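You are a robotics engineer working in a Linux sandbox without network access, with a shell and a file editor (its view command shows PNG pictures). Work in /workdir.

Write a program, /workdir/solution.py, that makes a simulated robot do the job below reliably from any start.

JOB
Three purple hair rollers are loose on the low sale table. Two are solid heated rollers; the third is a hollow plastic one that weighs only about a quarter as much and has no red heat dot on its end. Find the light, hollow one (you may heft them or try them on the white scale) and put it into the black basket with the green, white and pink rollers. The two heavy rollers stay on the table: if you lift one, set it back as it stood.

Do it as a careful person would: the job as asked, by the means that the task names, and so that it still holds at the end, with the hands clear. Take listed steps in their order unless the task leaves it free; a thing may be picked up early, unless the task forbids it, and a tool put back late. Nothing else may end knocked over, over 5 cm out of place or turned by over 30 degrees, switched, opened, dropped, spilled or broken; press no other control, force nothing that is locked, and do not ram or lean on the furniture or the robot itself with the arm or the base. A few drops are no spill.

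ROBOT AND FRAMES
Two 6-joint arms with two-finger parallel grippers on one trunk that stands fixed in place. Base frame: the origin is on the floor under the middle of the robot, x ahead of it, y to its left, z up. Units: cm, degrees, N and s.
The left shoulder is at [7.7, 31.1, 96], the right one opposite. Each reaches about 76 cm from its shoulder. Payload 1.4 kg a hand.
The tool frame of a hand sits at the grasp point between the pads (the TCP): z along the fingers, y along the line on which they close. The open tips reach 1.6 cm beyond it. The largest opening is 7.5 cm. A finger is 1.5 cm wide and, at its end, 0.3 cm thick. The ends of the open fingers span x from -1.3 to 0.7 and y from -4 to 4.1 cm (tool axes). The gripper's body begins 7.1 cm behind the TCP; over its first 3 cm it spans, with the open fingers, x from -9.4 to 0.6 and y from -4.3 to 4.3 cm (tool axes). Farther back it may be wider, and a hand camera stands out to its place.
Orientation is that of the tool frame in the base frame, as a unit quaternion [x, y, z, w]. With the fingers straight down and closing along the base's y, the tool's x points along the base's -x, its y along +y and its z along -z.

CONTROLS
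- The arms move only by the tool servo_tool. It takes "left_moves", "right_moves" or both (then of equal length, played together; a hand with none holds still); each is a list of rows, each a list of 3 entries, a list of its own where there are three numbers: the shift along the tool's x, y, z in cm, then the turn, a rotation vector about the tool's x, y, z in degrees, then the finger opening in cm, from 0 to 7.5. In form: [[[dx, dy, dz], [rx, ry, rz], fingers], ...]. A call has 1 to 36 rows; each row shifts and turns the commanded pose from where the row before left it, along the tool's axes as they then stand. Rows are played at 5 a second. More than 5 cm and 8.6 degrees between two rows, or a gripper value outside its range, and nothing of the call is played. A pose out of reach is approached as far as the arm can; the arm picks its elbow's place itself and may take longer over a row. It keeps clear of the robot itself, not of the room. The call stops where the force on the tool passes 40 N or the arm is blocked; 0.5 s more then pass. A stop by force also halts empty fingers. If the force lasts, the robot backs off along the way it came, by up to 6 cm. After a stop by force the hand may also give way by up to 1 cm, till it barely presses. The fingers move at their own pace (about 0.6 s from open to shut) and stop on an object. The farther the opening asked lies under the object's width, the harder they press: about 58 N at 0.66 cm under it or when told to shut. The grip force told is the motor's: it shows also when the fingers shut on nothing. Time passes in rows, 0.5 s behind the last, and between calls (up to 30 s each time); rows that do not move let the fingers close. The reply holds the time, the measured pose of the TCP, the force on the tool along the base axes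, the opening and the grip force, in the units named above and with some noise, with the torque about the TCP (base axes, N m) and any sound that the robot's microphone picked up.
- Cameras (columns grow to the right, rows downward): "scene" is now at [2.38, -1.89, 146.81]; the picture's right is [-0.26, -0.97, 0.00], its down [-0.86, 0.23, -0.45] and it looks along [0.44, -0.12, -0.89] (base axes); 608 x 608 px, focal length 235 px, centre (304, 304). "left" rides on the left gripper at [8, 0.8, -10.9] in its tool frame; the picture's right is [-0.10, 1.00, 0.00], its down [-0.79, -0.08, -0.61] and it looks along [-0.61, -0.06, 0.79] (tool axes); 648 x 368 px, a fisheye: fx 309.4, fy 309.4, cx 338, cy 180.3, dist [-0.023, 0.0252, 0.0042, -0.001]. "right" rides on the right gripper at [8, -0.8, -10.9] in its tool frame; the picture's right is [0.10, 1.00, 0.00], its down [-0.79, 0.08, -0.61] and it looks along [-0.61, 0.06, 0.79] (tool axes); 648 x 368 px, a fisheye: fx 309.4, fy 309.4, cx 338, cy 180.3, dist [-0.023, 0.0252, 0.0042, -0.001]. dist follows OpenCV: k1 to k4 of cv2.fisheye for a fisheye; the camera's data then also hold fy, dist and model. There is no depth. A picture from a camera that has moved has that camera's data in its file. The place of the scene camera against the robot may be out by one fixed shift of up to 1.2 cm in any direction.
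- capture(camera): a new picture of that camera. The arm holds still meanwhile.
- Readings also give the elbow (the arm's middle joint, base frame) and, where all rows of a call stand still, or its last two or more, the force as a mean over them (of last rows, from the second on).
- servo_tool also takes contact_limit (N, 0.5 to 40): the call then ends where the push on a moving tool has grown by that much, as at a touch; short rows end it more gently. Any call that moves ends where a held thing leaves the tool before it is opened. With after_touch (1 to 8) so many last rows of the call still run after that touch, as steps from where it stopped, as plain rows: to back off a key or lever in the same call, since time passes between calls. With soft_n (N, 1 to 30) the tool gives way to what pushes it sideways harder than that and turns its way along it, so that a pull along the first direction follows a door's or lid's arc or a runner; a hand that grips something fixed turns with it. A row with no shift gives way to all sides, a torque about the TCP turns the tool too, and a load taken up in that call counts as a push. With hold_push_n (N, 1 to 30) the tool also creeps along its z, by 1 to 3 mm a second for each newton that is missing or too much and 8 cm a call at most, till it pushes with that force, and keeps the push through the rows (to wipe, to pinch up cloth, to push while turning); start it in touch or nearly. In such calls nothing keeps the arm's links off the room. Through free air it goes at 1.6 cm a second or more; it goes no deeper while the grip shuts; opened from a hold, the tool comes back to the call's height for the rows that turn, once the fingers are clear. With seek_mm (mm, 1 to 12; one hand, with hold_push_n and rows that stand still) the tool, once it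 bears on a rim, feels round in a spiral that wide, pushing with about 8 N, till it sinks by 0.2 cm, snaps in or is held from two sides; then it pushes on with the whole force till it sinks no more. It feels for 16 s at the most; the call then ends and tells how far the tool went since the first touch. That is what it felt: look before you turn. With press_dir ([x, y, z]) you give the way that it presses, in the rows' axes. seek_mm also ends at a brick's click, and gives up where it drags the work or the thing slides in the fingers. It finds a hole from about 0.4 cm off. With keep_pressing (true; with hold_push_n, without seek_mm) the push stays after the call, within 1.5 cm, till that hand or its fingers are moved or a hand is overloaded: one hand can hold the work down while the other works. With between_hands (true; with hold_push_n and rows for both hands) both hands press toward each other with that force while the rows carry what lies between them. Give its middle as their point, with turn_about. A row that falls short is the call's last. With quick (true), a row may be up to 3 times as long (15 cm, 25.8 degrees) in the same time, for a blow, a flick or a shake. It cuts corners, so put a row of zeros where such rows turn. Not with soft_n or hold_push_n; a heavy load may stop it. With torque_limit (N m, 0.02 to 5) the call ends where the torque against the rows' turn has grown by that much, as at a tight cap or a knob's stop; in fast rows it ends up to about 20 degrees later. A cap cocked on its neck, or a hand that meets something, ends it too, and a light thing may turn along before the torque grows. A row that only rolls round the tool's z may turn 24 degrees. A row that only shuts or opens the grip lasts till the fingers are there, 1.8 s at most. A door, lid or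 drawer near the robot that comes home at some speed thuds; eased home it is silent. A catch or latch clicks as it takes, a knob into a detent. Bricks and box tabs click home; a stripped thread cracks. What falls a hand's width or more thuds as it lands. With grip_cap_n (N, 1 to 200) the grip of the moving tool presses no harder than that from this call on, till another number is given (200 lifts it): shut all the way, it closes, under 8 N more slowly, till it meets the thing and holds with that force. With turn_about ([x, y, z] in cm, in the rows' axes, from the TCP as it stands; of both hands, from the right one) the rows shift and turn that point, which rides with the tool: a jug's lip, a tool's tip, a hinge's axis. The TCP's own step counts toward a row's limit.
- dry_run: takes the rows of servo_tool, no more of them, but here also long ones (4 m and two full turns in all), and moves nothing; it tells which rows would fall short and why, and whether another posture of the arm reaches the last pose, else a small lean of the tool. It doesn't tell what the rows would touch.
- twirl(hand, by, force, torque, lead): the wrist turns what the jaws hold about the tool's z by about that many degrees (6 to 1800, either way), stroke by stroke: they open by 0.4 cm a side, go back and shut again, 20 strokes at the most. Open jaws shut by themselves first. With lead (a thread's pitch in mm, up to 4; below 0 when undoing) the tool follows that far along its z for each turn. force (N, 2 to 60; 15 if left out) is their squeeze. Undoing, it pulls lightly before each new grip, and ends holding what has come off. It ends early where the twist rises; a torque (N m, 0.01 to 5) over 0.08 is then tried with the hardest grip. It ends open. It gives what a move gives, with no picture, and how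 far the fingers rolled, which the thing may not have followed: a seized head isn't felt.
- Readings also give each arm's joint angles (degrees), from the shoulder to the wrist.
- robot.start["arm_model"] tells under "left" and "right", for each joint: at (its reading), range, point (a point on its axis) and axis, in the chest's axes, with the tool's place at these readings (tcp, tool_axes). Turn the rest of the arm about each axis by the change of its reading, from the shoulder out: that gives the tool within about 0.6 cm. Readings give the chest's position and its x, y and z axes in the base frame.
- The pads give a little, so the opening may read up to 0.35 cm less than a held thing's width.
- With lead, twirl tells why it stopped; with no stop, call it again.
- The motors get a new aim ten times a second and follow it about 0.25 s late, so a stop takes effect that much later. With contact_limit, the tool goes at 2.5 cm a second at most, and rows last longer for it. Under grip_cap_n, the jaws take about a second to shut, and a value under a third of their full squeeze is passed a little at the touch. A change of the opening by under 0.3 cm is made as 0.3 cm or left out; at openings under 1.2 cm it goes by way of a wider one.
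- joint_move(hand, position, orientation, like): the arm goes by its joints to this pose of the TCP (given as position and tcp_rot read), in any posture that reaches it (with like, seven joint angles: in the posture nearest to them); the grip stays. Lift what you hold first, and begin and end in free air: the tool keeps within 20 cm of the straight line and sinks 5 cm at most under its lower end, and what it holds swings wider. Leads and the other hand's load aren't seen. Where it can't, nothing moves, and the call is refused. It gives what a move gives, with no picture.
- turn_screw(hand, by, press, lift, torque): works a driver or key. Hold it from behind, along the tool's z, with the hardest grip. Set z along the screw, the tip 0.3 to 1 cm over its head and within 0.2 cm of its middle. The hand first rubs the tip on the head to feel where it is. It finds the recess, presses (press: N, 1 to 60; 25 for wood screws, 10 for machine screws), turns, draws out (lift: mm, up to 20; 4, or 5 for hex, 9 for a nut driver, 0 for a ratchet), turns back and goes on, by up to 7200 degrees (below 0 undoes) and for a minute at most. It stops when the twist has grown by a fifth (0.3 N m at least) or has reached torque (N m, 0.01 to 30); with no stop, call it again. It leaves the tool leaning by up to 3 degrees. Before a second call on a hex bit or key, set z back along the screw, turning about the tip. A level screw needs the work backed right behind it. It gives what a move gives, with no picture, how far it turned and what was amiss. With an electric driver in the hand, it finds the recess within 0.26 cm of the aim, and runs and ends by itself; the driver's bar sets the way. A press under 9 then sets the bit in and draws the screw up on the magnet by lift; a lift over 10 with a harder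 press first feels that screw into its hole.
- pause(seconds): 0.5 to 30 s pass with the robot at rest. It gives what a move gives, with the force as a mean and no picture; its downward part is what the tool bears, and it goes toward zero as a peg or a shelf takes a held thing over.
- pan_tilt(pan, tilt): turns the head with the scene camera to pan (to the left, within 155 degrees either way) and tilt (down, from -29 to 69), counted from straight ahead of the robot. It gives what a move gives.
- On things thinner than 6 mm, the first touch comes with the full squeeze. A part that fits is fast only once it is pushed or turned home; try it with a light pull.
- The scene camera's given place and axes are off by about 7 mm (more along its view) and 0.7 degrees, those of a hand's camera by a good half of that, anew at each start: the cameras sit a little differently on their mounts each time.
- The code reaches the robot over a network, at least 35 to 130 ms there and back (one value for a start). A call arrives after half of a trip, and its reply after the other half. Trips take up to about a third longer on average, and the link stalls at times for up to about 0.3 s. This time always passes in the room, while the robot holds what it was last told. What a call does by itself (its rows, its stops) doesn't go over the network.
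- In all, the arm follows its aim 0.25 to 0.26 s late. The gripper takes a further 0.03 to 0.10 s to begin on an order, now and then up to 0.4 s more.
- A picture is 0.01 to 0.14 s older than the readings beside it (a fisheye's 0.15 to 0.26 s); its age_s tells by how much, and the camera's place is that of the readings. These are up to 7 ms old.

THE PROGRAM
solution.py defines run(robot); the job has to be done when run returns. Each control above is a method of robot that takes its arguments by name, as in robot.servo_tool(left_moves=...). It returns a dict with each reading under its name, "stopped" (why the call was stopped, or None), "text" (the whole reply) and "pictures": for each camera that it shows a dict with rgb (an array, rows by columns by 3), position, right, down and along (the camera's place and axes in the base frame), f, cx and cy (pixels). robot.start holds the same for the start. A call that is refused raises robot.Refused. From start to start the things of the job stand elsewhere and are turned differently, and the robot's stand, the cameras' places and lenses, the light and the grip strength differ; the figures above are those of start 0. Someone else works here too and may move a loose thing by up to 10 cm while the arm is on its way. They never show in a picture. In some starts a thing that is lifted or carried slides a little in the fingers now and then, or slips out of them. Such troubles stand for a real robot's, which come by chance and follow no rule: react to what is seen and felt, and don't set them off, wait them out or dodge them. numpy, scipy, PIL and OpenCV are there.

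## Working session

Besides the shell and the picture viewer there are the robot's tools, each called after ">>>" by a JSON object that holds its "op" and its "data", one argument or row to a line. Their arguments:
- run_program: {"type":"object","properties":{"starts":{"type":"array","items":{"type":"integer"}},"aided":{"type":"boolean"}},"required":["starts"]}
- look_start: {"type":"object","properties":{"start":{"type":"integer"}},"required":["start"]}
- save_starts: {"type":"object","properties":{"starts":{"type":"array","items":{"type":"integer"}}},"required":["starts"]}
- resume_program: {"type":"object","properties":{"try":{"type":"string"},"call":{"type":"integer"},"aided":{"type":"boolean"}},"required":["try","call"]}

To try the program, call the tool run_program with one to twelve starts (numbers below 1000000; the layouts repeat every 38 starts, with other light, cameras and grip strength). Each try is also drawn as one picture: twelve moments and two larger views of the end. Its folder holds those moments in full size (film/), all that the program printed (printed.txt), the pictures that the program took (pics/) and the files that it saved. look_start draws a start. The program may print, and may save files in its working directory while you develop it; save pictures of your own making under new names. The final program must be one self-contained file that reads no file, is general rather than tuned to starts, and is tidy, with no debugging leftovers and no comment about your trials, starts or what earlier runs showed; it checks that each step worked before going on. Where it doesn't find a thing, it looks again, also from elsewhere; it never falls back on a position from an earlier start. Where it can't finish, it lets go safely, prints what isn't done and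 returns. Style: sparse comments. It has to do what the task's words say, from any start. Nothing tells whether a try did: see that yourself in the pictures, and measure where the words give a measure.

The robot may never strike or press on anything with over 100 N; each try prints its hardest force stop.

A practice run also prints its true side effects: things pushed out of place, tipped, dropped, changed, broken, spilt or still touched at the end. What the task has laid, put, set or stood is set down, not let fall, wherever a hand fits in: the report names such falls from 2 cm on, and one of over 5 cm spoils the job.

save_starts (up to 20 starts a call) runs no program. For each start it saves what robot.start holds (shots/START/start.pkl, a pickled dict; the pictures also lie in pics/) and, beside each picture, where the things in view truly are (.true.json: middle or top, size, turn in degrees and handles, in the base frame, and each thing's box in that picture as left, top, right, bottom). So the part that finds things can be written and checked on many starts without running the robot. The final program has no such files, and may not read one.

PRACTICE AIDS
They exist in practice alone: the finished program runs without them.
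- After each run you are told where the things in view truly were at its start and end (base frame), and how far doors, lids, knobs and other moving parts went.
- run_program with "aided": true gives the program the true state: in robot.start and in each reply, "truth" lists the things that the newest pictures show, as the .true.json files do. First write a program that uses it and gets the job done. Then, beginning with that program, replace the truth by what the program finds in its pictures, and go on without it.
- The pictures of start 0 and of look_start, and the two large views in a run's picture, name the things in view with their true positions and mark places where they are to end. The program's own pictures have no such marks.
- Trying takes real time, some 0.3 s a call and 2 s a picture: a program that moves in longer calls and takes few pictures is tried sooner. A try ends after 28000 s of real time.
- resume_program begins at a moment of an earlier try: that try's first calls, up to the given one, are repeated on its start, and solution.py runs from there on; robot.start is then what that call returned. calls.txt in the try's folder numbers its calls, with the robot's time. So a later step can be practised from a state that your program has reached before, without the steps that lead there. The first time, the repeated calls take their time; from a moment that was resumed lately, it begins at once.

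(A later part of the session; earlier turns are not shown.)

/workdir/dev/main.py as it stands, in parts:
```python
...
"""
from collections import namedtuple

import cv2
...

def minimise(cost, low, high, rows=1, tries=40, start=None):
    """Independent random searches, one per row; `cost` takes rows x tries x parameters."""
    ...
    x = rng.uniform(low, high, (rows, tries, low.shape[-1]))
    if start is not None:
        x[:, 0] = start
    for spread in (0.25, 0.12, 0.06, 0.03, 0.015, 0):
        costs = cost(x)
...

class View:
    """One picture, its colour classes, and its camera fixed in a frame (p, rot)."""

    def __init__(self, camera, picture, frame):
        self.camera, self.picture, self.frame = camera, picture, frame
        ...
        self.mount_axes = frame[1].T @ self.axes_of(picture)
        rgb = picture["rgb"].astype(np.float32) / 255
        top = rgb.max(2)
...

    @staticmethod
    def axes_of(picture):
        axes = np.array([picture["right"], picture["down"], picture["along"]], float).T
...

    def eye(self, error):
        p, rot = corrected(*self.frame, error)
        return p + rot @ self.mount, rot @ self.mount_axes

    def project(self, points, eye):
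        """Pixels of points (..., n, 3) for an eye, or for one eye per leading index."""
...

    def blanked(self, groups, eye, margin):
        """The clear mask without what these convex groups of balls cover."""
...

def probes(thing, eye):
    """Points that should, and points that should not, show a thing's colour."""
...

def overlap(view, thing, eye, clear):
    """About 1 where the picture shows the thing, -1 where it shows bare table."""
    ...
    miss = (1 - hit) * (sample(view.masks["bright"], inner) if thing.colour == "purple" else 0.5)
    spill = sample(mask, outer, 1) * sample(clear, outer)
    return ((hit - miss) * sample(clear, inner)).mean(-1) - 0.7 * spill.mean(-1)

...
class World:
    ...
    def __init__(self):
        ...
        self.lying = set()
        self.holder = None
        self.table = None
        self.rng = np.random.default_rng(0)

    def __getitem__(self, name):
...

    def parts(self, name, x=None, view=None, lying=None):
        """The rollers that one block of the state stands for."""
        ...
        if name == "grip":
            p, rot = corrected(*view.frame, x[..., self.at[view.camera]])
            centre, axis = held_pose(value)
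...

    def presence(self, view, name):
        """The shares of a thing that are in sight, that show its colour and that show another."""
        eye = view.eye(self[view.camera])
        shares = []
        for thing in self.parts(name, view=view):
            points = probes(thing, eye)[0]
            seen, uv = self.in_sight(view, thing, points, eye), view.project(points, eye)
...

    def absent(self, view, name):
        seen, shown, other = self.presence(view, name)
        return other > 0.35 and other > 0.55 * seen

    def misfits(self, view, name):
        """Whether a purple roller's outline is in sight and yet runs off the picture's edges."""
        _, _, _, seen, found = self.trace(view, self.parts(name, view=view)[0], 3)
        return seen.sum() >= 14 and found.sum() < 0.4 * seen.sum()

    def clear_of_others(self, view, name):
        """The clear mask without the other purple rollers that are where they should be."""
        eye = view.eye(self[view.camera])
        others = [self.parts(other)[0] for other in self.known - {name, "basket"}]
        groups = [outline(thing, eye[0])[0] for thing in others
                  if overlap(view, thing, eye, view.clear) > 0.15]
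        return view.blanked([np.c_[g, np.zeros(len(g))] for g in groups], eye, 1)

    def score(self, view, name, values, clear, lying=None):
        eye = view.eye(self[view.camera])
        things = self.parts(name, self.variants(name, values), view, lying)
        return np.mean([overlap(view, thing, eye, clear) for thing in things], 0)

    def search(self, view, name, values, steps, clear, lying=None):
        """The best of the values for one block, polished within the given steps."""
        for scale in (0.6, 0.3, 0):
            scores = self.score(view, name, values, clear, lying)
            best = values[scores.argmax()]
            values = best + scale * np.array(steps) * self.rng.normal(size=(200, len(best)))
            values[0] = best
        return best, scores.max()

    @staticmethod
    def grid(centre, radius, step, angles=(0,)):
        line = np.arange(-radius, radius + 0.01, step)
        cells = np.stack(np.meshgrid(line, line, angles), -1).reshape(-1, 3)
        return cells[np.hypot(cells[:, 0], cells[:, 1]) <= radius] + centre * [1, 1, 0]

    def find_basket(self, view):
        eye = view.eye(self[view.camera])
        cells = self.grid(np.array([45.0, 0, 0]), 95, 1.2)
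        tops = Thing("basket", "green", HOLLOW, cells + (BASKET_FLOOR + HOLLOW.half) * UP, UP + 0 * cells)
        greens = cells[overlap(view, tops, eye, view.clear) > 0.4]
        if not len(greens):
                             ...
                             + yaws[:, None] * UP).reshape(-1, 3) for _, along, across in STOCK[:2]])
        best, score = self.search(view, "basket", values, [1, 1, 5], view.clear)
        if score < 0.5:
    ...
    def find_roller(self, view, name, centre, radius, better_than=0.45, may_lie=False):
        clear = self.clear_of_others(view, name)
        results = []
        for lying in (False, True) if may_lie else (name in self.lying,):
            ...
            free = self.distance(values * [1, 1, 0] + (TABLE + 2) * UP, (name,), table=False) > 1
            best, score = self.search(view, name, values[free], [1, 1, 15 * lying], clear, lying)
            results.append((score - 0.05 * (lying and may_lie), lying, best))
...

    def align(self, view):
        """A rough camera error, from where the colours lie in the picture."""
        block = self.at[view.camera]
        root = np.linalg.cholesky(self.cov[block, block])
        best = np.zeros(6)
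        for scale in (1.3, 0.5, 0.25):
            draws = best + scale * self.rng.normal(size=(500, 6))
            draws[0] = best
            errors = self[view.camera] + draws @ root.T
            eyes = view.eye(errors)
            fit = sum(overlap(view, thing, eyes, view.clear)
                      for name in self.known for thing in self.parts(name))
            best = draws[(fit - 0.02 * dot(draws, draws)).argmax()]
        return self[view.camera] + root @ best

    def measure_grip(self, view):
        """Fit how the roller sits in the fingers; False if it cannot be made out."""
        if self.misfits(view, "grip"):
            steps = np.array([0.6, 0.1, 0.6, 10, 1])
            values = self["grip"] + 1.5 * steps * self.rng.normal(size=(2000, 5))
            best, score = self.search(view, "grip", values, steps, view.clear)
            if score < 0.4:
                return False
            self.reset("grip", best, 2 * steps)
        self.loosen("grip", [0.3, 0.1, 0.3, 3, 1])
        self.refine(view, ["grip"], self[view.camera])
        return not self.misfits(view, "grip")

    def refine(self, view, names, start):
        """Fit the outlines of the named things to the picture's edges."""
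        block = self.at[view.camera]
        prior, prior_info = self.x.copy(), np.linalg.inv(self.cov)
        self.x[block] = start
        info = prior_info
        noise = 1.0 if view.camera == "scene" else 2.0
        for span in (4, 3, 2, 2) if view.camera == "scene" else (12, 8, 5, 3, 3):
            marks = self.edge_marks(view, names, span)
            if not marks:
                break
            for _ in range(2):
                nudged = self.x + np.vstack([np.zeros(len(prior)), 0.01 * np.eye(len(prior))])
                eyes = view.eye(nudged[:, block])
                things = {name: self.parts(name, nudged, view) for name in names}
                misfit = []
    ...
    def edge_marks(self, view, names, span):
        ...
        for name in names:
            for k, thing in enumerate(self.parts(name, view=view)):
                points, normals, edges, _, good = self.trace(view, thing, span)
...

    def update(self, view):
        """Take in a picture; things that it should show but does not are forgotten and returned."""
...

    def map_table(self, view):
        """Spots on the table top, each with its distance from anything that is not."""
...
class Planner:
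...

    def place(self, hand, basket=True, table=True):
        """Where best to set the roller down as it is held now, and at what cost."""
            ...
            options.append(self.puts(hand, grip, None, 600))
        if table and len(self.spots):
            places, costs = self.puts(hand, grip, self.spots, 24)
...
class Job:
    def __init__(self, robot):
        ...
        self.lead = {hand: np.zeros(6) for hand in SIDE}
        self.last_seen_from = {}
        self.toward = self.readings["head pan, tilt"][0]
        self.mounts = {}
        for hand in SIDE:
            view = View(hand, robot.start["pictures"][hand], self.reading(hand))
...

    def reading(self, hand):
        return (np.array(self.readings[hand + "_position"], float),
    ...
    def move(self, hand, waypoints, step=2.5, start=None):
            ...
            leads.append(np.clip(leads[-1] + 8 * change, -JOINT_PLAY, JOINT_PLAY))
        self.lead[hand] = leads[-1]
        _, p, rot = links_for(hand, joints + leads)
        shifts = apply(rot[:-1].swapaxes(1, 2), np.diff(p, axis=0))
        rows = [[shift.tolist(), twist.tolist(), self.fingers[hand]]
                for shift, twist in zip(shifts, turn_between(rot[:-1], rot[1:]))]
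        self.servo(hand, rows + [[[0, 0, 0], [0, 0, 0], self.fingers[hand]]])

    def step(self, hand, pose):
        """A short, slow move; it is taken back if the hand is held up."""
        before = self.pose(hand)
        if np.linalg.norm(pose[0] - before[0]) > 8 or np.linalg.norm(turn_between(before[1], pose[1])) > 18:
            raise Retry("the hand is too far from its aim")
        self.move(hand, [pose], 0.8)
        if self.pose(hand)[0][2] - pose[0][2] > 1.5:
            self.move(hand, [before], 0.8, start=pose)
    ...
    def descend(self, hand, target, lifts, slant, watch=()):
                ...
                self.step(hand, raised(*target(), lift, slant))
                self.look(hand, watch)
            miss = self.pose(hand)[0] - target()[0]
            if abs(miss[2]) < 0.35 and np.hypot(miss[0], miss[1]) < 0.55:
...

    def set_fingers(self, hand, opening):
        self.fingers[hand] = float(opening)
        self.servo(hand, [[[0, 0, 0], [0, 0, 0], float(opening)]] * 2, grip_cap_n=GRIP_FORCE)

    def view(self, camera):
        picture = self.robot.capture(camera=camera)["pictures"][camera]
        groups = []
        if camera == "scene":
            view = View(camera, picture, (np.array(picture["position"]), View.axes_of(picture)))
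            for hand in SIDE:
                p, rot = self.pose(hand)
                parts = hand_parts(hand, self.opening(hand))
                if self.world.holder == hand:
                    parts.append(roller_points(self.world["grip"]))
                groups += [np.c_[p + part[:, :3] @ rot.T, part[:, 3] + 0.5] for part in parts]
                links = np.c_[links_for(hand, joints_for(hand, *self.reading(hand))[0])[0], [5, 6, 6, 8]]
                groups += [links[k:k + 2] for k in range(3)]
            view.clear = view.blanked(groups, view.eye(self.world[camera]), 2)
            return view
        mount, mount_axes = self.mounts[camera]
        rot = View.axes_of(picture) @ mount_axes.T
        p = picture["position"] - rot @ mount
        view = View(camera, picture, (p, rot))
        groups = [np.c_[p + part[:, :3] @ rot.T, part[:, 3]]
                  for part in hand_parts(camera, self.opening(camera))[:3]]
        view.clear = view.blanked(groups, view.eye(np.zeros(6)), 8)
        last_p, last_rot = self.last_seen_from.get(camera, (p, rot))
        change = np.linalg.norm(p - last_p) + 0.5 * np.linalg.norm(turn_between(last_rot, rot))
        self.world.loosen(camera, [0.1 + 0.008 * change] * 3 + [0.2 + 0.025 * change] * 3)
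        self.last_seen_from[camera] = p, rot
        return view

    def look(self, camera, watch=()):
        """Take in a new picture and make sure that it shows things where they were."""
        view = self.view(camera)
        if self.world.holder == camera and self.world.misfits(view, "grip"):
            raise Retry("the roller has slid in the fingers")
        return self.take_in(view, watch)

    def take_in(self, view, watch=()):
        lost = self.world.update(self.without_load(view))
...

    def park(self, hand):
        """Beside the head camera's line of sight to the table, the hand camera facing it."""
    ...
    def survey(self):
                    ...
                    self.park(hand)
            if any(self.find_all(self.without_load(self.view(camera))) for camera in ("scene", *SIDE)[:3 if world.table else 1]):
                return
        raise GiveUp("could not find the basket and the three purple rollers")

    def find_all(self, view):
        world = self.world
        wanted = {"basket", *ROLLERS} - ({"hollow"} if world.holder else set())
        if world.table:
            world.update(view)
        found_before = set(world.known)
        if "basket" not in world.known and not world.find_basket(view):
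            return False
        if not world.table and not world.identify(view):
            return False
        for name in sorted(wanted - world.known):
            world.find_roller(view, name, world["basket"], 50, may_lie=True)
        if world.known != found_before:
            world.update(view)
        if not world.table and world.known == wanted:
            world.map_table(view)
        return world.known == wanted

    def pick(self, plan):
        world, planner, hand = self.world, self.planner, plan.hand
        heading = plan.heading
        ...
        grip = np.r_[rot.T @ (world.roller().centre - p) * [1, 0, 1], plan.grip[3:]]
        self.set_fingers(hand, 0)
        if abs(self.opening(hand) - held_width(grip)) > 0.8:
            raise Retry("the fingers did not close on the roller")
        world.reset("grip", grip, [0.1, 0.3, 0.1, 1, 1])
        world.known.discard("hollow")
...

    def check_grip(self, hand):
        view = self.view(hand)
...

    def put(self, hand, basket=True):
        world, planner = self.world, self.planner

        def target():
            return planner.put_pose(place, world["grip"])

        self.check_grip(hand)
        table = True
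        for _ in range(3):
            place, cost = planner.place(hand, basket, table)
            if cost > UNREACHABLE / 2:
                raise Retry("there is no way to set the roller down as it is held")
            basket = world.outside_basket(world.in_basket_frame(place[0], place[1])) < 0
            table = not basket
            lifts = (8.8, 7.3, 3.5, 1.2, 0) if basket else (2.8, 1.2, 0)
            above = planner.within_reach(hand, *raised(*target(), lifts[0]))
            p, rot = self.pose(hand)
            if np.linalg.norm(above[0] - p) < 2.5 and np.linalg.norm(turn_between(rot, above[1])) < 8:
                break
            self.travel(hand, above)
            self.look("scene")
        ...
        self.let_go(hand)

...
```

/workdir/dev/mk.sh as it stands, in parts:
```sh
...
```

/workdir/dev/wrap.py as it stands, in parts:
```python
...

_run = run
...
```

View /workdir/pics/sheet.png

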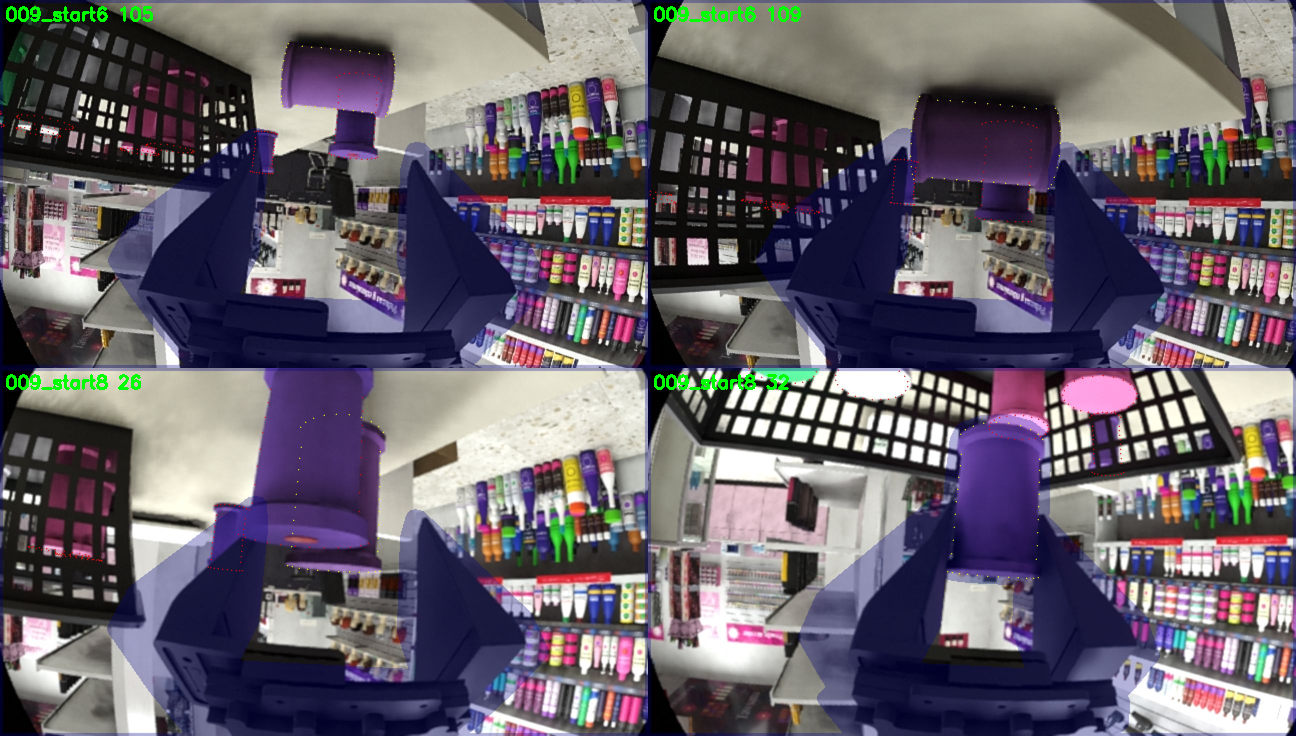

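```bash
cd /workdir/dev; cp main.py main_v2.py; python - <<'E'
s=open('main.py').read()
def rep(a,b,n=1):
    global s
    assert s.count(a)==n,(s.count(a),a)
    s=s.replace(a,b)
def between(a,b,new):
    global s
    i=s.index(a); j=s.index(b,i)
    s=s[:i]+new+s[j:]

rep("from collections import namedtuple\n","import copy\nfrom collections import Counter, namedtuple\n")
rep("rows=1, tries=40, start=None):","rows, tries):")
rep("    if start is not None:\n        x[:, 0] = start\n","")

between("    def __init__(self, camera, picture, frame):","        rgb = picture[\"rgb\"]",'''    def __init__(self, camera, picture, mount):
        self.camera, self.picture, self.mount = camera, picture, mount
        rot = picture_axes(picture) @ mount[1].T
        self.frame = picture["position"] - rot @ mount[0], rot
''')
between("    @staticmethod\n    def axes_of","    def project(",'''    def eye(self, error):
        p, rot = corrected(*self.frame, error)
        return p + rot @ self.mount[0], rot @ self.mount[1]

''')
rep('''class View:
    """One picture, its colour classes, and its camera fixed in a frame (p, rot)."""
''','''def picture_axes(picture):
    axes = np.array([picture["right"], picture["down"], picture["along"]], float).T
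    return Rotation.from_matrix(axes).as_matrix()


class View:
    """One picture, its colour classes, and the frame on which its camera is mounted."""
''')
between("    def blanked(self","def probes(",'''    def without(self, groups, eye):
        """This view less what these convex groups of balls cover."""
        covered = np.zeros(self.clear.shape, np.uint8)
        spokes = np.vstack([np.eye(3), -np.eye(3)])
        for balls in groups:
            points = (balls[:, None, :3] + balls[:, None, 3:] * spokes).reshape(-1, 3)
            uv = np.clip(self.project(points, eye), -5000, 5000).astype(np.int32)
            cv2.fillConvexPoly(covered, cv2.convexHull(uv), 1)
        view = copy.copy(self)
        view.clear = self.clear * (cv2.dilate(covered, disc(1)) == 0)
        return view


''')
rep("def overlap(view, thing, eye, clear):","def overlap(view, thing, eye):")
rep("sample(mask, outer, 1) * sample(clear, outer)","sample(mask, outer, 1) * sample(view.clear, outer)")
rep("((hit - miss) * sample(clear, inner))","((hit - miss) * sample(view.clear, inner))")
rep("        self.holder = None\n        self.table = None\n","        self.holder = None\n        self.frames = {}\n        self.table = None\n")
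rep("def parts(self, name, x=None, view=None, lying=None):","def parts(self, name, x=None, lying=None):")
rep("corrected(*view.frame, x[..., self.at[view.camera]])","corrected(*self.frames[self.holder], x[..., self.at[self.holder]])")

between("    def presence(self","    @staticmethod\n    def grid",'''    def absent(self, view, name):
        """Whether the picture shows mostly something else where a thing should be."""
        eye = view.eye(self[view.camera])
        shares = []
        for thing in self.parts(name):
            points = probes(thing, eye)[0]
            seen, uv = self.in_sight(view, thing, points, eye), view.project(points, eye)
            other = sample(view.masks[thing.colour], uv) == 0
            if thing.colour == "purple":
                other &= sample(view.masks["bright"], uv) > 0
            shares.append([seen.mean(), (seen & other).mean()])
        seen, other = np.mean(shares, 0)
        return other > max(0.35, 0.55 * seen)

    def misfits(self, view, name):
        """Whether a thing's outline is in sight and yet runs off the picture's edges."""
        span = 2 if view.camera == "scene" else 3
        seen, found = np.hstack([self.trace(view, thing, span)[3:] for thing in self.parts(name)])
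        return seen.sum() >= 20 and found.sum() < 0.25 * seen.sum()

    def hiding(self, view, names):
        """The view less these purple rollers."""
        eye = view.eye(self[view.camera])
        groups = [outline(self.parts(name)[0], eye[0])[0] for name in names]
        return view.without([np.c_[g, np.full(len(g), 0.3 * (name == "grip"))]
                             for name, g in zip(names, groups)], eye)

    def unladen(self, view):
        return self.hiding(view, ["grip"]) if self.holder else view

    def search(self, view, name, values, steps, lying=None):
        """The best of the values for one block, polished within the given steps."""
        eye = view.eye(self[view.camera])
        for scale in (0.6, 0.3, 0):
            things = self.parts(name, self.variants(name, values), lying)
            scores = np.mean([overlap(view, thing, eye) for thing in things], 0)
            best = values[scores.argmax()]
            values = best + scale * np.array(steps) * self.rng.normal(size=(200, len(best)))
            values[0] = best
        return best, scores.max()

''')
rep("overlap(view, tops, eye, view.clear)","overlap(view, tops, eye)")
rep('[1, 1, 5], view.clear)','[1, 1, 5])')
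rep('''        clear = self.clear_of_others(view, name)
''','''        eye = view.eye(self[view.camera])
        view = self.hiding(view, [other for other in self.known - {name, "basket"}
                                  if overlap(view, self.parts(other)[0], eye) > 0.15])
''')
rep("[1, 1, 15 * lying], clear, lying)","[1, 1, 15 * lying], lying)")
between("    def align(self","        prior, prior_info",'''    def align(self, view):
        """A rough camera error, from where the colours lie in the picture."""
        block, eye = self.at[view.camera], view.eye(self[view.camera])
        things = [thing for name in sorted(self.known) for thing in self.parts(name)
                  if self.in_sight(view, thing, probes(thing, eye)[0], eye).mean() > 0.4]
        root = np.linalg.cholesky(self.cov[block, block])
        best = np.zeros(6)
        for scale in (1.3, 0.5, 0.25):
            draws = best + scale * self.rng.normal(size=(500, 6))
            draws[0] = best
            eyes = view.eye(self[view.camera] + draws @ root.T)
            fit = sum(overlap(view, thing, eyes) for thing in things)
            best = draws[(fit - 0.02 * dot(draws, draws)).argmax()]
        return self[view.camera] + root @ best

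    def measure_grip(self, view):
        """Fit how the roller sits in the fingers, from the camera of the hand that holds it."""
        steps = np.array([0.5, 0, 0.5, 0, 0])
        values = self["grip"] + 2 * steps * self.rng.normal(size=(800, 5))
        values[0] = self["grip"]
        scores = overlap(view, self.parts("grip", self.variants("grip", values))[0], view.eye(self[view.camera]))
        best = (scores - 0.05 * np.linalg.norm(values - values[0], axis=1)).argmax()
        self.loosen("grip", [0.7, 0.2, 0.7, 2.5, 1])
        if scores[best] > 0.4:
            self.refine(view, ["grip"], grip=values[best])

    def refine(self, view, names, **start):
        """Fit the outlines of the named things to the picture's edges."""
        block = self.at[view.camera]
''')
rep('''        self.x[block] = start
        info = prior_info
''','''        for name, value in start.items():
            self.x[self.at[name]] = value
''')
rep('''            if not marks:
                break
''','''            if not marks:
                self.x = prior
                return
''')
rep("self.parts(name, nudged, view)","self.parts(name, nudged)")
rep("enumerate(self.parts(name, view=view))","enumerate(self.parts(name))")
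between("    def update(self","    def map_table",'''    def update(self, view, watch=()):
        """Take in a picture, or else return the things that it does not show where they were."""
        for name in self.known:
            self.loosen(name, [0.1, 0.1, 0.3])
        before, rest = (self.x.copy(), self.cov.copy()), self.unladen(view)
        self.refine(rest, sorted(self.known), **{view.camera: self.align(rest)})
        lost = {name for name in self.known
                if self.absent(rest, name) or name in watch and self.misfits(rest, name)}
        if lost:
            self.x, self.cov = before
        elif self.holder not in (None, view.camera):
            self.refine(view, ["grip"])
        return lost

''')

rep("        self.last_seen_from = {}\n","        self.alarms = Counter()\n")
between("        self.mounts = {}\n","    def reading(",'''        self.mounts = {"scene": (np.zeros(3), np.eye(3))}
        for hand in SIDE:
            (p, rot), picture = self.reading(hand), robot.start["pictures"][hand]
            self.mounts[hand] = rot.T @ (picture["position"] - p), rot.T @ picture_axes(picture)

''')
between("        self.lead[hand] = leads[-1]\n","    def step(",'''        self.lead[hand] = leads[-1]
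        self.world.loosen(hand, [0.1 + 0.008 * step * effort[-1]] * 3 + [0.2 + 0.025 * step * effort[-1]] * 3)
        self.servo(hand, self.rows(hand, joints + leads) + [self.rest(hand)])

    def rows(self, hand, joints):
        _, p, rot = links_for(hand, joints)
        shifts = apply(rot[:-1].swapaxes(1, 2), np.diff(p, axis=0))
        return [[shift.tolist(), twist.tolist(), self.fingers[hand]]
                for shift, twist in zip(shifts, turn_between(rot[:-1], rot[1:]))]

    def rest(self, hand):
        return [[0, 0, 0], [0, 0, 0], self.fingers[hand]]

''')
rep("                self.look(hand, watch)\n","                self.look_around(hand, watch)\n")
between("    def set_fingers(","    def park(",'''    def set_fingers(self, hand, opening):
        """The joints' lead is taken out first, or the jolt of the fingers lets the arm sink by it."""
        joints = joints_for(hand, *self.reading(hand))[0]
        rows = self.rows(hand, joints + [self.lead[hand], np.zeros(6)])
        self.lead[hand], self.fingers[hand] = np.zeros(6), round(float(opening), 1)
        self.servo(hand, rows + [self.rest(hand)] * 2, grip_cap_n=GRIP_FORCE)

    def view(self, camera):
        """A new picture, less what the arms cover."""
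        world = self.world
        view = View(camera, self.robot.capture(camera=camera)["pictures"][camera], self.mounts[camera])
        groups = []
        for hand in SIDE:
            own = hand == camera
            world.frames[hand] = view.frame if own else self.reading(hand)
            p, rot = corrected(*world.frames[hand], world[hand])
            parts = hand_parts(hand, self.opening(hand))[:3 if own else None]
            groups += [np.c_[p + part[:, :3] @ rot.T, part[:, 3] + (0.25 if own else 0.5)] for part in parts]
            if not own:
                links = np.c_[links_for(hand, joints_for(hand, *self.reading(hand))[0])[0], [5, 6, 6, 7]]
                groups += [links[k:k + 2] for k in range(3)]
        return view.without(groups, view.eye(world[camera]))

    def look(self, camera, watch=(), measure_grip=False):
        """Take in a new picture; a camera that keeps missing the same thing is not believed."""
        world, view = self.world, self.view(camera)
        if measure_grip:
            world.measure_grip(view)
        lost = sorted(name for name in world.update(view, watch) if self.alarms[camera, name] < 2)
        if lost:
            self.alarms.update((camera, name) for name in lost)
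            world.known.difference_update(lost)
            raise Retry("not where it was: " + ", ".join(lost))
        return view

    def look_around(self, hand, watch=()):
        """With the working hand's camera and, if it holds the roller, with the others too."""
        for camera in self.mounts:
            if camera == hand or self.world.holder:
                self.look(camera, watch)

''')
rep('''            if any(self.find_all(self.without_load(self.view(camera))) for camera in ("scene", *SIDE)[:3 if world.table else 1]):
''','''            if any(self.find_all(self.view(camera)) for camera in (self.mounts if world.table else ["scene"])):
''')
between("    def find_all(","    def pick(",'''    def find_all(self, view):
        world = self.world
        wanted = {"basket", *ROLLERS} - ({"hollow"} if world.holder else set())
        if world.table:
            world.known -= world.update(view, ["basket"])
            if world.known == wanted:
                return True
        rest = world.unladen(view)
        if "basket" not in world.known and not world.find_basket(rest):
            return False
        if not world.table and not world.identify(rest):
            return False
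        for name in sorted(wanted - world.known):
            world.find_roller(rest, name, world["basket"], 50, may_lie=True)
        world.known -= world.update(view)
        if not world.table and world.known == wanted:
            world.map_table(rest)
        return world.known == wanted

''')
rep('''        p, rot = self.pose(hand)
        grip = np.r_[rot.T @ (world.roller().centre - p) * [1, 0, 1], plan.grip[3:]]
        self.set_fingers(hand, 0)
''','''        self.set_fingers(hand, 0)
        p, rot = self.pose(hand)
        grip = np.r_[rot.T @ (world.roller().centre - p) * [1, 0, 1], plan.grip[3:]]
''')
between("    def check_grip(","    def let_go(",'''    def put(self, hand, basket=True):
        world, planner = self.world, self.planner

        def target():
            return planner.put_pose(place, world["grip"])

        self.look(hand, measure_grip=True)
        for _ in range(3):
            grip = world["grip"]
            place, cost = planner.place(hand, basket)
            if cost > UNREACHABLE / 2:
                raise Retry("there is no way to set the roller down as it is held")
            inside = world.outside_basket(world.in_basket_frame(place[0], place[1])) < 0
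            lifts = (8.8, 7.3, 3.5, 1.2, 0) if inside else (2.8, 1.2, 0)
            watch = ["basket"] if inside else []
            self.travel(hand, planner.within_reach(hand, *raised(*target(), lifts[0])))
            self.look(hand, measure_grip=True)
            self.look_around(hand, watch)
            if np.all(abs(world["grip"] - grip) < [0.6, 0.6, 0.6, 6, 6]):
                break
        self.descend(hand, target, lifts[1:], 0.0, watch)
        self.let_go(hand)

''')
rep("def place(self, hand, basket=True, table=True):","def place(self, hand, basket):")
rep("        if table and len(self.spots):","        if len(self.spots):")
open('main.py','w').write(s)

s=open('wrap.py').read()
rep("for name in sorted(world.known) + ['grip'] * (world.holder == view.camera):","for name in sorted(world.known) + ['grip'] * bool(world.holder):")
rep("world.parts(name, view=view)","world.parts(name)")
rep("def upd(self, view):","def upd(self, view, watch=()):")
rep("view.camera, view.frame, np.packbits","view.camera, view.mount, np.packbits")
rep("lost = update(self, view)","lost = update(self, view, watch)")
rep('''            out += f" grip {self['grip']}"
''','''            out += f" held {self[self.holder]}" * (view.camera != self.holder)
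''')
rep('''            out += f" hollow {est}"
''','''            out += f" hollow {est}" * (not self.holder)
''')
rep('''lambda r: f"{r} {job.world['grip']}")''','''lambda r: f"{job.world['grip']}")''')
between("    misfits = World.misfits","    import builtins",'''    misfits = World.misfits
    def mf(self, view, name):
        seen, found = np.hstack([self.trace(view, thing, 2 if view.camera == "scene" else 3)[3:] for thing in self.parts(name)])
        log(f"   fit {name} {found.sum()}/{seen.sum()}")
        r = misfits(self, view, name)
        if r: _overlay(self, view, spy.n + 500)
        return r
    World.misfits = mf
    refine = World.refine
    def rf(self, view, names, **start):
        refine(self, view, names, **start)
        if names == ["grip"]:
            seen, found = self.trace(view, self.parts("grip")[0], 3)[3:]
            log(f"   fit grip {found.sum()}/{seen.sum()}")
    World.refine = rf
    absent = World.absent
    def ab(self, view, name):
        r = absent(self, view, name)
        if r: log(f"   presence {name} absent"); _overlay(self, view, spy.n + 500)
        return r
    World.absent = ab
''')
open('wrap.py','w').write(s)
E
cat t10.py; ./mk.sh; python -m pyflakes main.py 2>&1 | head
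```

```text
import main as M, numpy as np, time, sys, pickle
from data import *
np.set_printoptions(suppress=True,precision=1,linewidth=160)
class Fake:
    def __init__(s,st): s.start=st
    def capture(s,camera): return {'pictures':{camera:s.start['pictures'][camera]}}
def setup(i):
    st=start(i);T=truth(i); j=M.Job(Fake(st)); w=j.world
    w.reset('basket',[*T['basket'][:2],np.degrees(T['basket'][2])],[1,1,1]); w.known={'basket',*M.ROLLERS}
    w.reset('hollow',[*T['light'][:2],0],[1,1,1])
    for n,c in zip(('heated1','heated2'),T['heavy']): w.reset(n,[*c[:2],0],[1,1,1])
    v=j.view('scene'); v.clear[:]=1
    w.map_table(v)
    return j,w,T
def chain(j,w):
    out=''
    for k in range(3):
        t=time.time(); p=j.planner.plan(0.3+k); t1=time.time()-t
        w.reset('grip',p.grip,[1]*5)
        pl,c=j.planner.place(p.hand)
        out+=f' | {p.hand[0]} c={p.cost:.2f} tilt {p.grip[3]:.0f}/{p.grip[4]:.0f} d {3.2-np.linalg.norm(p.grip[:3]):.1f} op {p.opening} {t1:.0f}s -> {pl} {c:.2f}'
        if p.cost>25: break
        f=w.in_basket_frame(pl[0],pl[1])
        if w.outside_basket(f)<0: break
        w.reset('hollow',[f[0],f[1],pl[2]+p.grip[4]],[1,1,1])
    return out
if __name__=='__main__':
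  for i in map(int,sys.argv[1:]) if len(sys.argv)>1 else range(38):
    j,w,T=setup(i)
    print(i,chain(j,w),flush=True)
python3.13: No module named pyflakes
```

```bash
cd /workdir/dev; sed -i 's/j.planner.place(p.hand)/j.planner.place(p.hand,True)/' t10.py; sed -i 's/d,cam,frame,clear=snap\[n\]/d,cam,mount,clear=snap[n]/; s/\[cam\],frame)/[cam],mount)/' replay.py; python t10.py 4 17; python - <<'E'
import main as M, t10, numpy as np
j,w,T=t10.setup(3)
for c in ('scene','left','right'):
    v=j.view(c); print(c,w.update(v,['basket','hollow']),w[c])
w.holder='left'; w.known.discard('hollow'); w.reset('grip',[1,0,1,40,0],[1]*5)
for c in ('scene','left','right'):
    v=j.view(c); 
    if c=='left': w.measure_grip(v)
    print(c,w.update(v,['basket']),w[c])
print(j.find_all(j.view('scene')))
E
```

```text
4  | l c=2.84 tilt 56/0 d 1.7 op 7.5 4s -> [-18.8  17.4 -40.    0.   -0.8] 2.45 | r c=1.96 tilt 44/0 d 1.1 op 7.5 5s -> [ 2.5 -0.4 11.4  0.8  0. ] 1.63
17  | l c=3.10 tilt 62/0 d 1.7 op 7.5 3s -> [-16.5  13.5 -31.    0.   -3. ] 2.35 | r c=1.45 tilt 38/0 d 1.1 op 7.5 3s -> [ 3.1  1.5 11.4  0.   0. ] 0.78
scene set() [ 0.3 -0.2 -0.7 -0.2  0.2 -0.1]
left set() [ 0.1  0.5 -0.  -1.7 -3.8 -4.3]
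right set() [-0.3  0.   0.3  0.  -2.7  1.7]
scene set() [ 0.6 -0.5 -1.  -0.4  0.3 -0.2]
left set() [ 0.2  0.6 -0.  -1.6 -3.8 -4.1]
right set() [-0.3 -0.1  0.4 -0.1 -2.8  1.6]
True
```

>>> {"op": "run_program", "data": {
  "starts": [4,17,6,9,23,8],
  "aided": true
}}

```text
start 4: the program ran to its end; ended at 102 s after 54 calls; force stops 0; side effects: none; picture: runs/010_start4/film.png
truly, at the start (base frame, cm): hair roller middle [68.6, -1.3, 73.2], turned -66.0 degrees; roller basket middle [69.7, -20.3, 75.0], turned -12.0 degrees; heated roller middle [49.7, -6.4, 73.0], turned -73.0 degrees; heated roller middle [86.5, 4.2, 73.0], turned -117.0 degrees; hair clip box middle [27.7, 62.4, 86.7], turned -6.0 degrees; hair net box middle [38.5, 61.3, 88.5], turned -8.0 degrees; perm rod box middle [15.7, 63.5, 85.0], turned -3.0 degrees; hair net box middle [39.6, 61.2, 118.0], turned -5.0 degrees; hair bead box middle [2.4, 64.8, 88.5], turned -8.0 degrees; hair roller middle [61.1, -22.0, 73.5], turned -12.0 degrees; hair roller middle [62.6, -15.2, 73.5], turned -12.0 degrees; hair roller middle [66.3, -23.1, 73.5], turned -12.0 degrees; hair roller middle [67.8, -16.3, 73.5], turned -12.0 degrees
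truly, at the end (base frame, cm): hair roller middle [72.6, -21.6, 73.5], turned -38.0 degrees; roller basket middle [69.7, -20.3, 75.0], turned -12.0 degrees; heated roller middle [49.7, -6.4, 73.0], turned -73.0 degrees; heated roller middle [86.5, 4.2, 73.0], turned -117.0 degrees; hair net box middle [38.5, 61.3, 88.5], turned -8.0 degrees; hair clip box middle [27.7, 62.4, 86.7], turned -6.0 degrees; hair net box middle [39.6, 61.2, 118.0], turned -5.0 degrees
Trying again: not where it was: hollow
Done: the hollow roller is in the basket.
calls 54 pictures 32 t 101.5

start 17: the program ran to its end; ended at 145 s after 83 calls; force stops 0; side effects: none; picture: runs/010_start17/film.png
truly, at the start (base frame, cm): hair roller middle [68.9, -3.0, 73.2], turned -41.0 degrees; roller basket middle [65.0, -18.0, 75.0], turned -6.0 degrees; heated roller middle [54.4, 3.7, 73.0], turned -117.0 degrees; heated roller middle [79.6, -2.9, 73.0], turned 118.0 degrees; hair clip box middle [28.7, 62.6, 86.7], turned -5.0 degrees; hair net box middle [39.5, 61.5, 88.5], turned -8.0 degrees; perm rod box middle [16.7, 63.8, 85.0], turned -3.0 degrees; hair net box middle [40.6, 61.4, 118.0], turned -5.0 degrees; hair bead box middle [3.4, 65.1, 88.5], turned -8.0 degrees; hair roller middle [56.7, -20.6, 73.5], turned -6.0 degrees; hair roller middle [57.4, -13.6, 73.5], turned -6.0 degrees; hair roller middle [61.9, -21.2, 73.5], turned -6.0 degrees; hair roller middle [62.7, -14.2, 73.5], turned -6.0 degrees
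truly, at the end (base frame, cm): hair roller middle [68.2, -18.2, 73.5], turned -26.0 degrees; roller basket middle [65.0, -18.0, 75.0], turned -6.0 degrees; heated roller middle [54.4, 3.7, 73.0], turned -117.0 degrees; heated roller middle [79.6, -2.9, 73.0], turned 118.0 degrees; hair net box middle [39.5, 61.5, 88.5], turned -8.0 degrees; hair clip box middle [28.7, 62.6, 86.7], turned -5.0 degrees
Trying again: not where it was: hollow
Done: the hollow roller is in the basket.
calls 83 pictures 50 t 144.5

start 6: the program ran to its end; ended at 40 s after 21 calls; force stops 0; side effects: none; picture: runs/010_start6/film.png
truly, at the start (base frame, cm): hair roller middle [74.1, 11.9, 73.2], turned -56.0 degrees; roller basket middle [65.8, -12.6, 75.0], turned 54.0 degrees; heated roller middle [62.7, 10.0, 73.0], turned -50.0 degrees; heated roller middle [88.6, 6.9, 73.0], turned -179.0 degrees; hair roller middle [58.2, -16.9, 73.5], turned 54.0 degrees; hair roller middle [61.4, -12.7, 73.5], turned 54.0 degrees; hair roller middle [63.9, -21.1, 73.5], turned 54.0 degrees
truly, at the end (base frame, cm): hair roller middle [79.1, 3.6, 73.2], turned -44.0 degrees; roller basket middle [65.8, -12.6, 75.0], turned 54.0 degrees; heated roller middle [62.7, 10.0, 73.0], turned -50.0 degrees; heated roller middle [88.6, 6.9, 73.0], turned -179.0 degrees
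Trying again: not where it was: hollow
Not done: the hollow roller is out of reach
calls 21 pictures 10 t 38.0

start 9: the program ran to its end; ended at 94 s after 54 calls; force stops 0; side effects: none; picture: runs/010_start9/film.png
truly, at the start (base frame, cm): hair roller middle [73.9, 16.0, 73.2], turned 179.0 degrees; roller basket middle [59.1, -6.5, 75.0], turned -3.0 degrees; heated roller middle [72.9, 10.1, 73.0], turned -81.0 degrees; heated roller middle [80.3, 12.8, 73.0], turned -71.0 degrees; hair roller middle [50.9, -9.6, 73.5], turned -3.0 degrees; hair roller middle [51.2, -2.6, 73.5], turned -3.0 degrees; hair roller middle [56.2, -9.9, 73.5], turned -3.0 degrees; hair roller middle [56.5, -2.9, 73.5], turned -3.0 degrees; hair roller middle [66.8, -10.4, 73.5], turned -3.0 degrees
truly, at the end (base frame, cm): hair roller middle [61.4, -6.2, 73.5], turned 154.0 degrees; roller basket middle [59.1, -6.5, 75.0], turned -3.0 degrees; heated roller middle [72.9, 10.1, 73.0], turned -81.0 degrees; heated roller middle [80.3, 12.8, 73.0], turned -71.0 degrees; hair roller middle [50.9, -9.6, 73.5], turned -3.0 degrees; hair net box middle [32.8, 69.9, 88.5], turned -3.0 degrees; hair roller middle [56.2, -9.9, 73.5], turned -3.0 degrees; hair clip box middle [21.9, 69.9, 86.7], turned 0.0 degrees; hair net box middle [34.0, 69.9, 118.0], turned 0.0 degrees; hair roller middle [51.2, -2.6, 73.5], turned -3.0 degrees; hair clip box middle [23.0, 69.6, 121.5], turned 2.0 degrees
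truly, parts that move: dye scale tare button slides from 0 (shut) to 2 (open) mm: -0 at the start, -0 to -0 on the way, -0 at the end
Trying again: not where it was: hollow
Done: the hollow roller is in the basket.
calls 54 pictures 32 t 93.8

start 23: the program ran to its end; ended at 157 s after 92 calls; force stops 0; side effects: none; picture: runs/010_start23/film.png
truly, at the start (base frame, cm): hair roller middle [75.1, 6.3, 73.2], turned 41.0 degrees; roller basket middle [70.3, -18.2, 75.0], turned -6.0 degrees; heated roller middle [63.1, -3.2, 73.0], turned 42.0 degrees; heated roller middle [89.4, 4.8, 73.0], turned 104.0 degrees; hair roller middle [62.7, -13.9, 73.5], turned -6.0 degrees; hair roller middle [62.0, -20.9, 73.5], turned -6.0 degrees
truly, at the end (base frame, cm): hair roller middle [73.2, -18.2, 73.5], turned 38.0 degrees; roller basket middle [70.3, -18.2, 75.0], turned -6.0 degrees; heated roller middle [63.1, -3.2, 73.0], turned 42.0 degrees; heated roller middle [89.4, 4.8, 73.0], turned 104.0 degrees; hair net box middle [38.9, 61.7, 88.5], turned -8.0 degrees; hair clip box middle [28.0, 62.8, 86.7], turned -5.0 degrees; hair net box middle [40.0, 61.6, 118.0], turned -5.0 degrees; hair clip box middle [29.1, 62.3, 121.5], turned -4.0 degrees; perm rod box middle [16.0, 63.9, 85.0], turned -3.0 degrees; perm rod box middle [17.0, 63.9, 119.7], turned -4.0 degrees; hair roller middle [62.0, -20.9, 73.5], turned -6.0 degrees; hair roller middle [62.7, -13.9, 73.5], turned -6.0 degrees
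Trying again: not where it was: hollow
Done: the hollow roller is in the basket.
calls 92 pictures 54 t 157.2

start 8: the program ran to its end; ended at 122 s after 83 calls; force stops 0; side effects: none; picture: runs/010_start8/film.png
truly, at the start (base frame, cm): hair roller middle [67.7, 2.1, 73.2], turned 116.0 degrees; roller basket middle [68.3, -17.9, 75.0], turned 74.0 degrees; heated roller middle [56.5, 3.8, 73.0], turned 84.0 degrees; heated roller middle [79.4, 1.8, 73.0], turned -48.0 degrees; hair clip box middle [30.8, 62.8, 86.7], turned -5.0 degrees; hair net box middle [41.6, 61.7, 88.5], turned -8.0 degrees; perm rod box middle [18.8, 63.9, 85.0], turned -3.0 degrees; hair bead box middle [5.5, 65.1, 88.5], turned -8.0 degrees; hair roller middle [62.7, -24.6, 73.5], turned 74.0 degrees; hair roller middle [64.2, -19.5, 73.5], turned 74.0 degrees
truly, at the end (base frame, cm): hair roller middle [68.4, -15.2, 73.5], turned -173.0 degrees; roller basket middle [68.3, -17.9, 75.0], turned 74.0 degrees; heated roller middle [56.5, 3.8, 73.0], turned 84.0 degrees; heated roller middle [79.4, 1.8, 73.0], turned -48.0 degrees; hair net box middle [41.6, 61.7, 88.5], turned -8.0 degrees; hair clip box middle [30.8, 62.8, 86.7], turned -5.0 degrees; hair net box middle [42.8, 61.6, 118.0], turned -5.0 degrees
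Done: the hollow roller is in the basket.
calls 83 pictures 51 t 121.7
```

```bash
cd /workdir/dev; cat > moves.py <<'E'
import pickle,glob,sys,numpy as np
np.set_printoptions(suppress=True,precision=1,linewidth=200)
def reach(p): return [round(float(np.hypot(np.hypot(p[0]-6,p[1]-s*30)-2,96-75.5)),1) for s in (1,-1)]
for run in sorted(glob.glob('/workdir/runs/'+sys.argv[1])):
    try: rec=pickle.load(open(run+'/rec.pkl','rb'))
    except Exception: continue
    last={}; held=False; R=None
    for n,(name,kw,r) in enumerate(rec):
        if 'left_opening' in r:
            R=r; held=any(r[h+'_gripper_force']>5 for h in('left','right'))
        T=r.get('truth') or []
        b=[t for t in T if t['name']=='roller basket']
        cur={}
        if b: cur['basket']=np.array(b[0]['centre'])
        for t in T:
            if t['name']=='hair roller' and abs(t['centre'][2]-73.2)<0.06: cur['hollow']=np.array(t['centre'])
        hs=sorted([t['centre'] for t in T if t['name']=='heated roller'])
        if len(hs)==2: cur['h1'],cur['h2']=map(np.array,hs)
        if held: last.pop('hollow',None); cur.pop('hollow',None)
        for k,v in cur.items():
            if k in last and np.linalg.norm(v-last[k])>1.0:
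                d=min(np.linalg.norm(np.array(R[h+'_position'])-last[k]) for h in('left','right'))
                print(run[-12:],'#',n,'t',R['time_s'],k,last[k],'->',v,'by %.1f'%np.linalg.norm(v-last[k]),'reach',reach(last[k]),reach(v),'hand at %.0f'%d)
            last[k]=v
E
python moves.py '0*' | grep -v "006_start2 .*basket" | head -40
```

```text
/006_start17 # 71 t 123.6 basket [ 64.9 -18.   75. ] -> [ 63.7 -18.2  75. ] by 1.2 reach [76.8, 61.6] [76.0, 60.5] hand at 3
/006_start17 # 72 t 130.9 basket [ 63.7 -18.2  75. ] -> [ 61.2 -18.7  75. ] by 2.5 reach [76.0, 60.5] [74.5, 58.1] hand at 49
s/006_start2 # 7 t 17.9 hollow [69.3  8.1 73.2] -> [61.   6.8 73.2] by 8.4 reach [68.1, 74.7] [61.2, 67.4] hand at 10
s/006_start9 # 10 t 23.6 hollow [73.9 16.  73.2] -> [65.5 13.8 73.2] by 8.7 reach [70.4, 82.6] [63.1, 74.7] hand at 6
s/009_start8 # 10 t 24.1 hollow [67.7  2.1 73.2] -> [61.1  6.5 73.2] by 7.9 reach [68.8, 70.6] [61.4, 67.3] hand at 8
s/009_start9 # 101 t 159.1 basket [59.2 -6.4 75. ] -> [59.5 -5.1 75. ] by 1.3 reach [65.7, 59.8] [65.3, 60.6] hand at 12
s/009_start9 # 103 t 163.0 basket [59.5 -5.1 75. ] -> [59.5 -3.7 75. ] by 1.4 reach [65.3, 60.6] [64.6, 61.2] hand at 13
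/010_start17 # 39 t 75.3 hollow [48.7 -4.4 73.2] -> [50.2  0.9 73.2] by 5.5 reach [56.7, 52.0] [54.9, 55.8] hand at 10
/010_start23 # 48 t 88.3 hollow [55.1  0.9 73.2] -> [53.1 -6.4 73.2] by 7.6 reach [58.8, 59.6] [61.1, 54.7] hand at 7
s/010_start4 # 7 t 25.4 hollow [68.6 -1.3 73.2] -> [59.1 -0.7 73.2] by 9.5 reach [71.0, 69.9] [62.8, 62.1] hand at 11
s/010_start6 # 15 t 31.8 hollow [74.1 11.9 73.2] -> [77.3  6.4 73.2] by 6.4 reach [71.5, 80.6] [75.9, 80.7] hand at 12
s/010_start6 # 17 t 31.8 hollow [77.4  6.3 73.2] -> [79.1  3.6 73.2] by 3.2 reach [76.0, 80.7] [78.4, 81.1] hand at 15
s/010_start9 # 10 t 25.9 hollow [73.9 16.  73.2] -> [64.4 15.3 73.2] by 9.5 reach [70.4, 82.6] [61.7, 74.8] hand at 6
```

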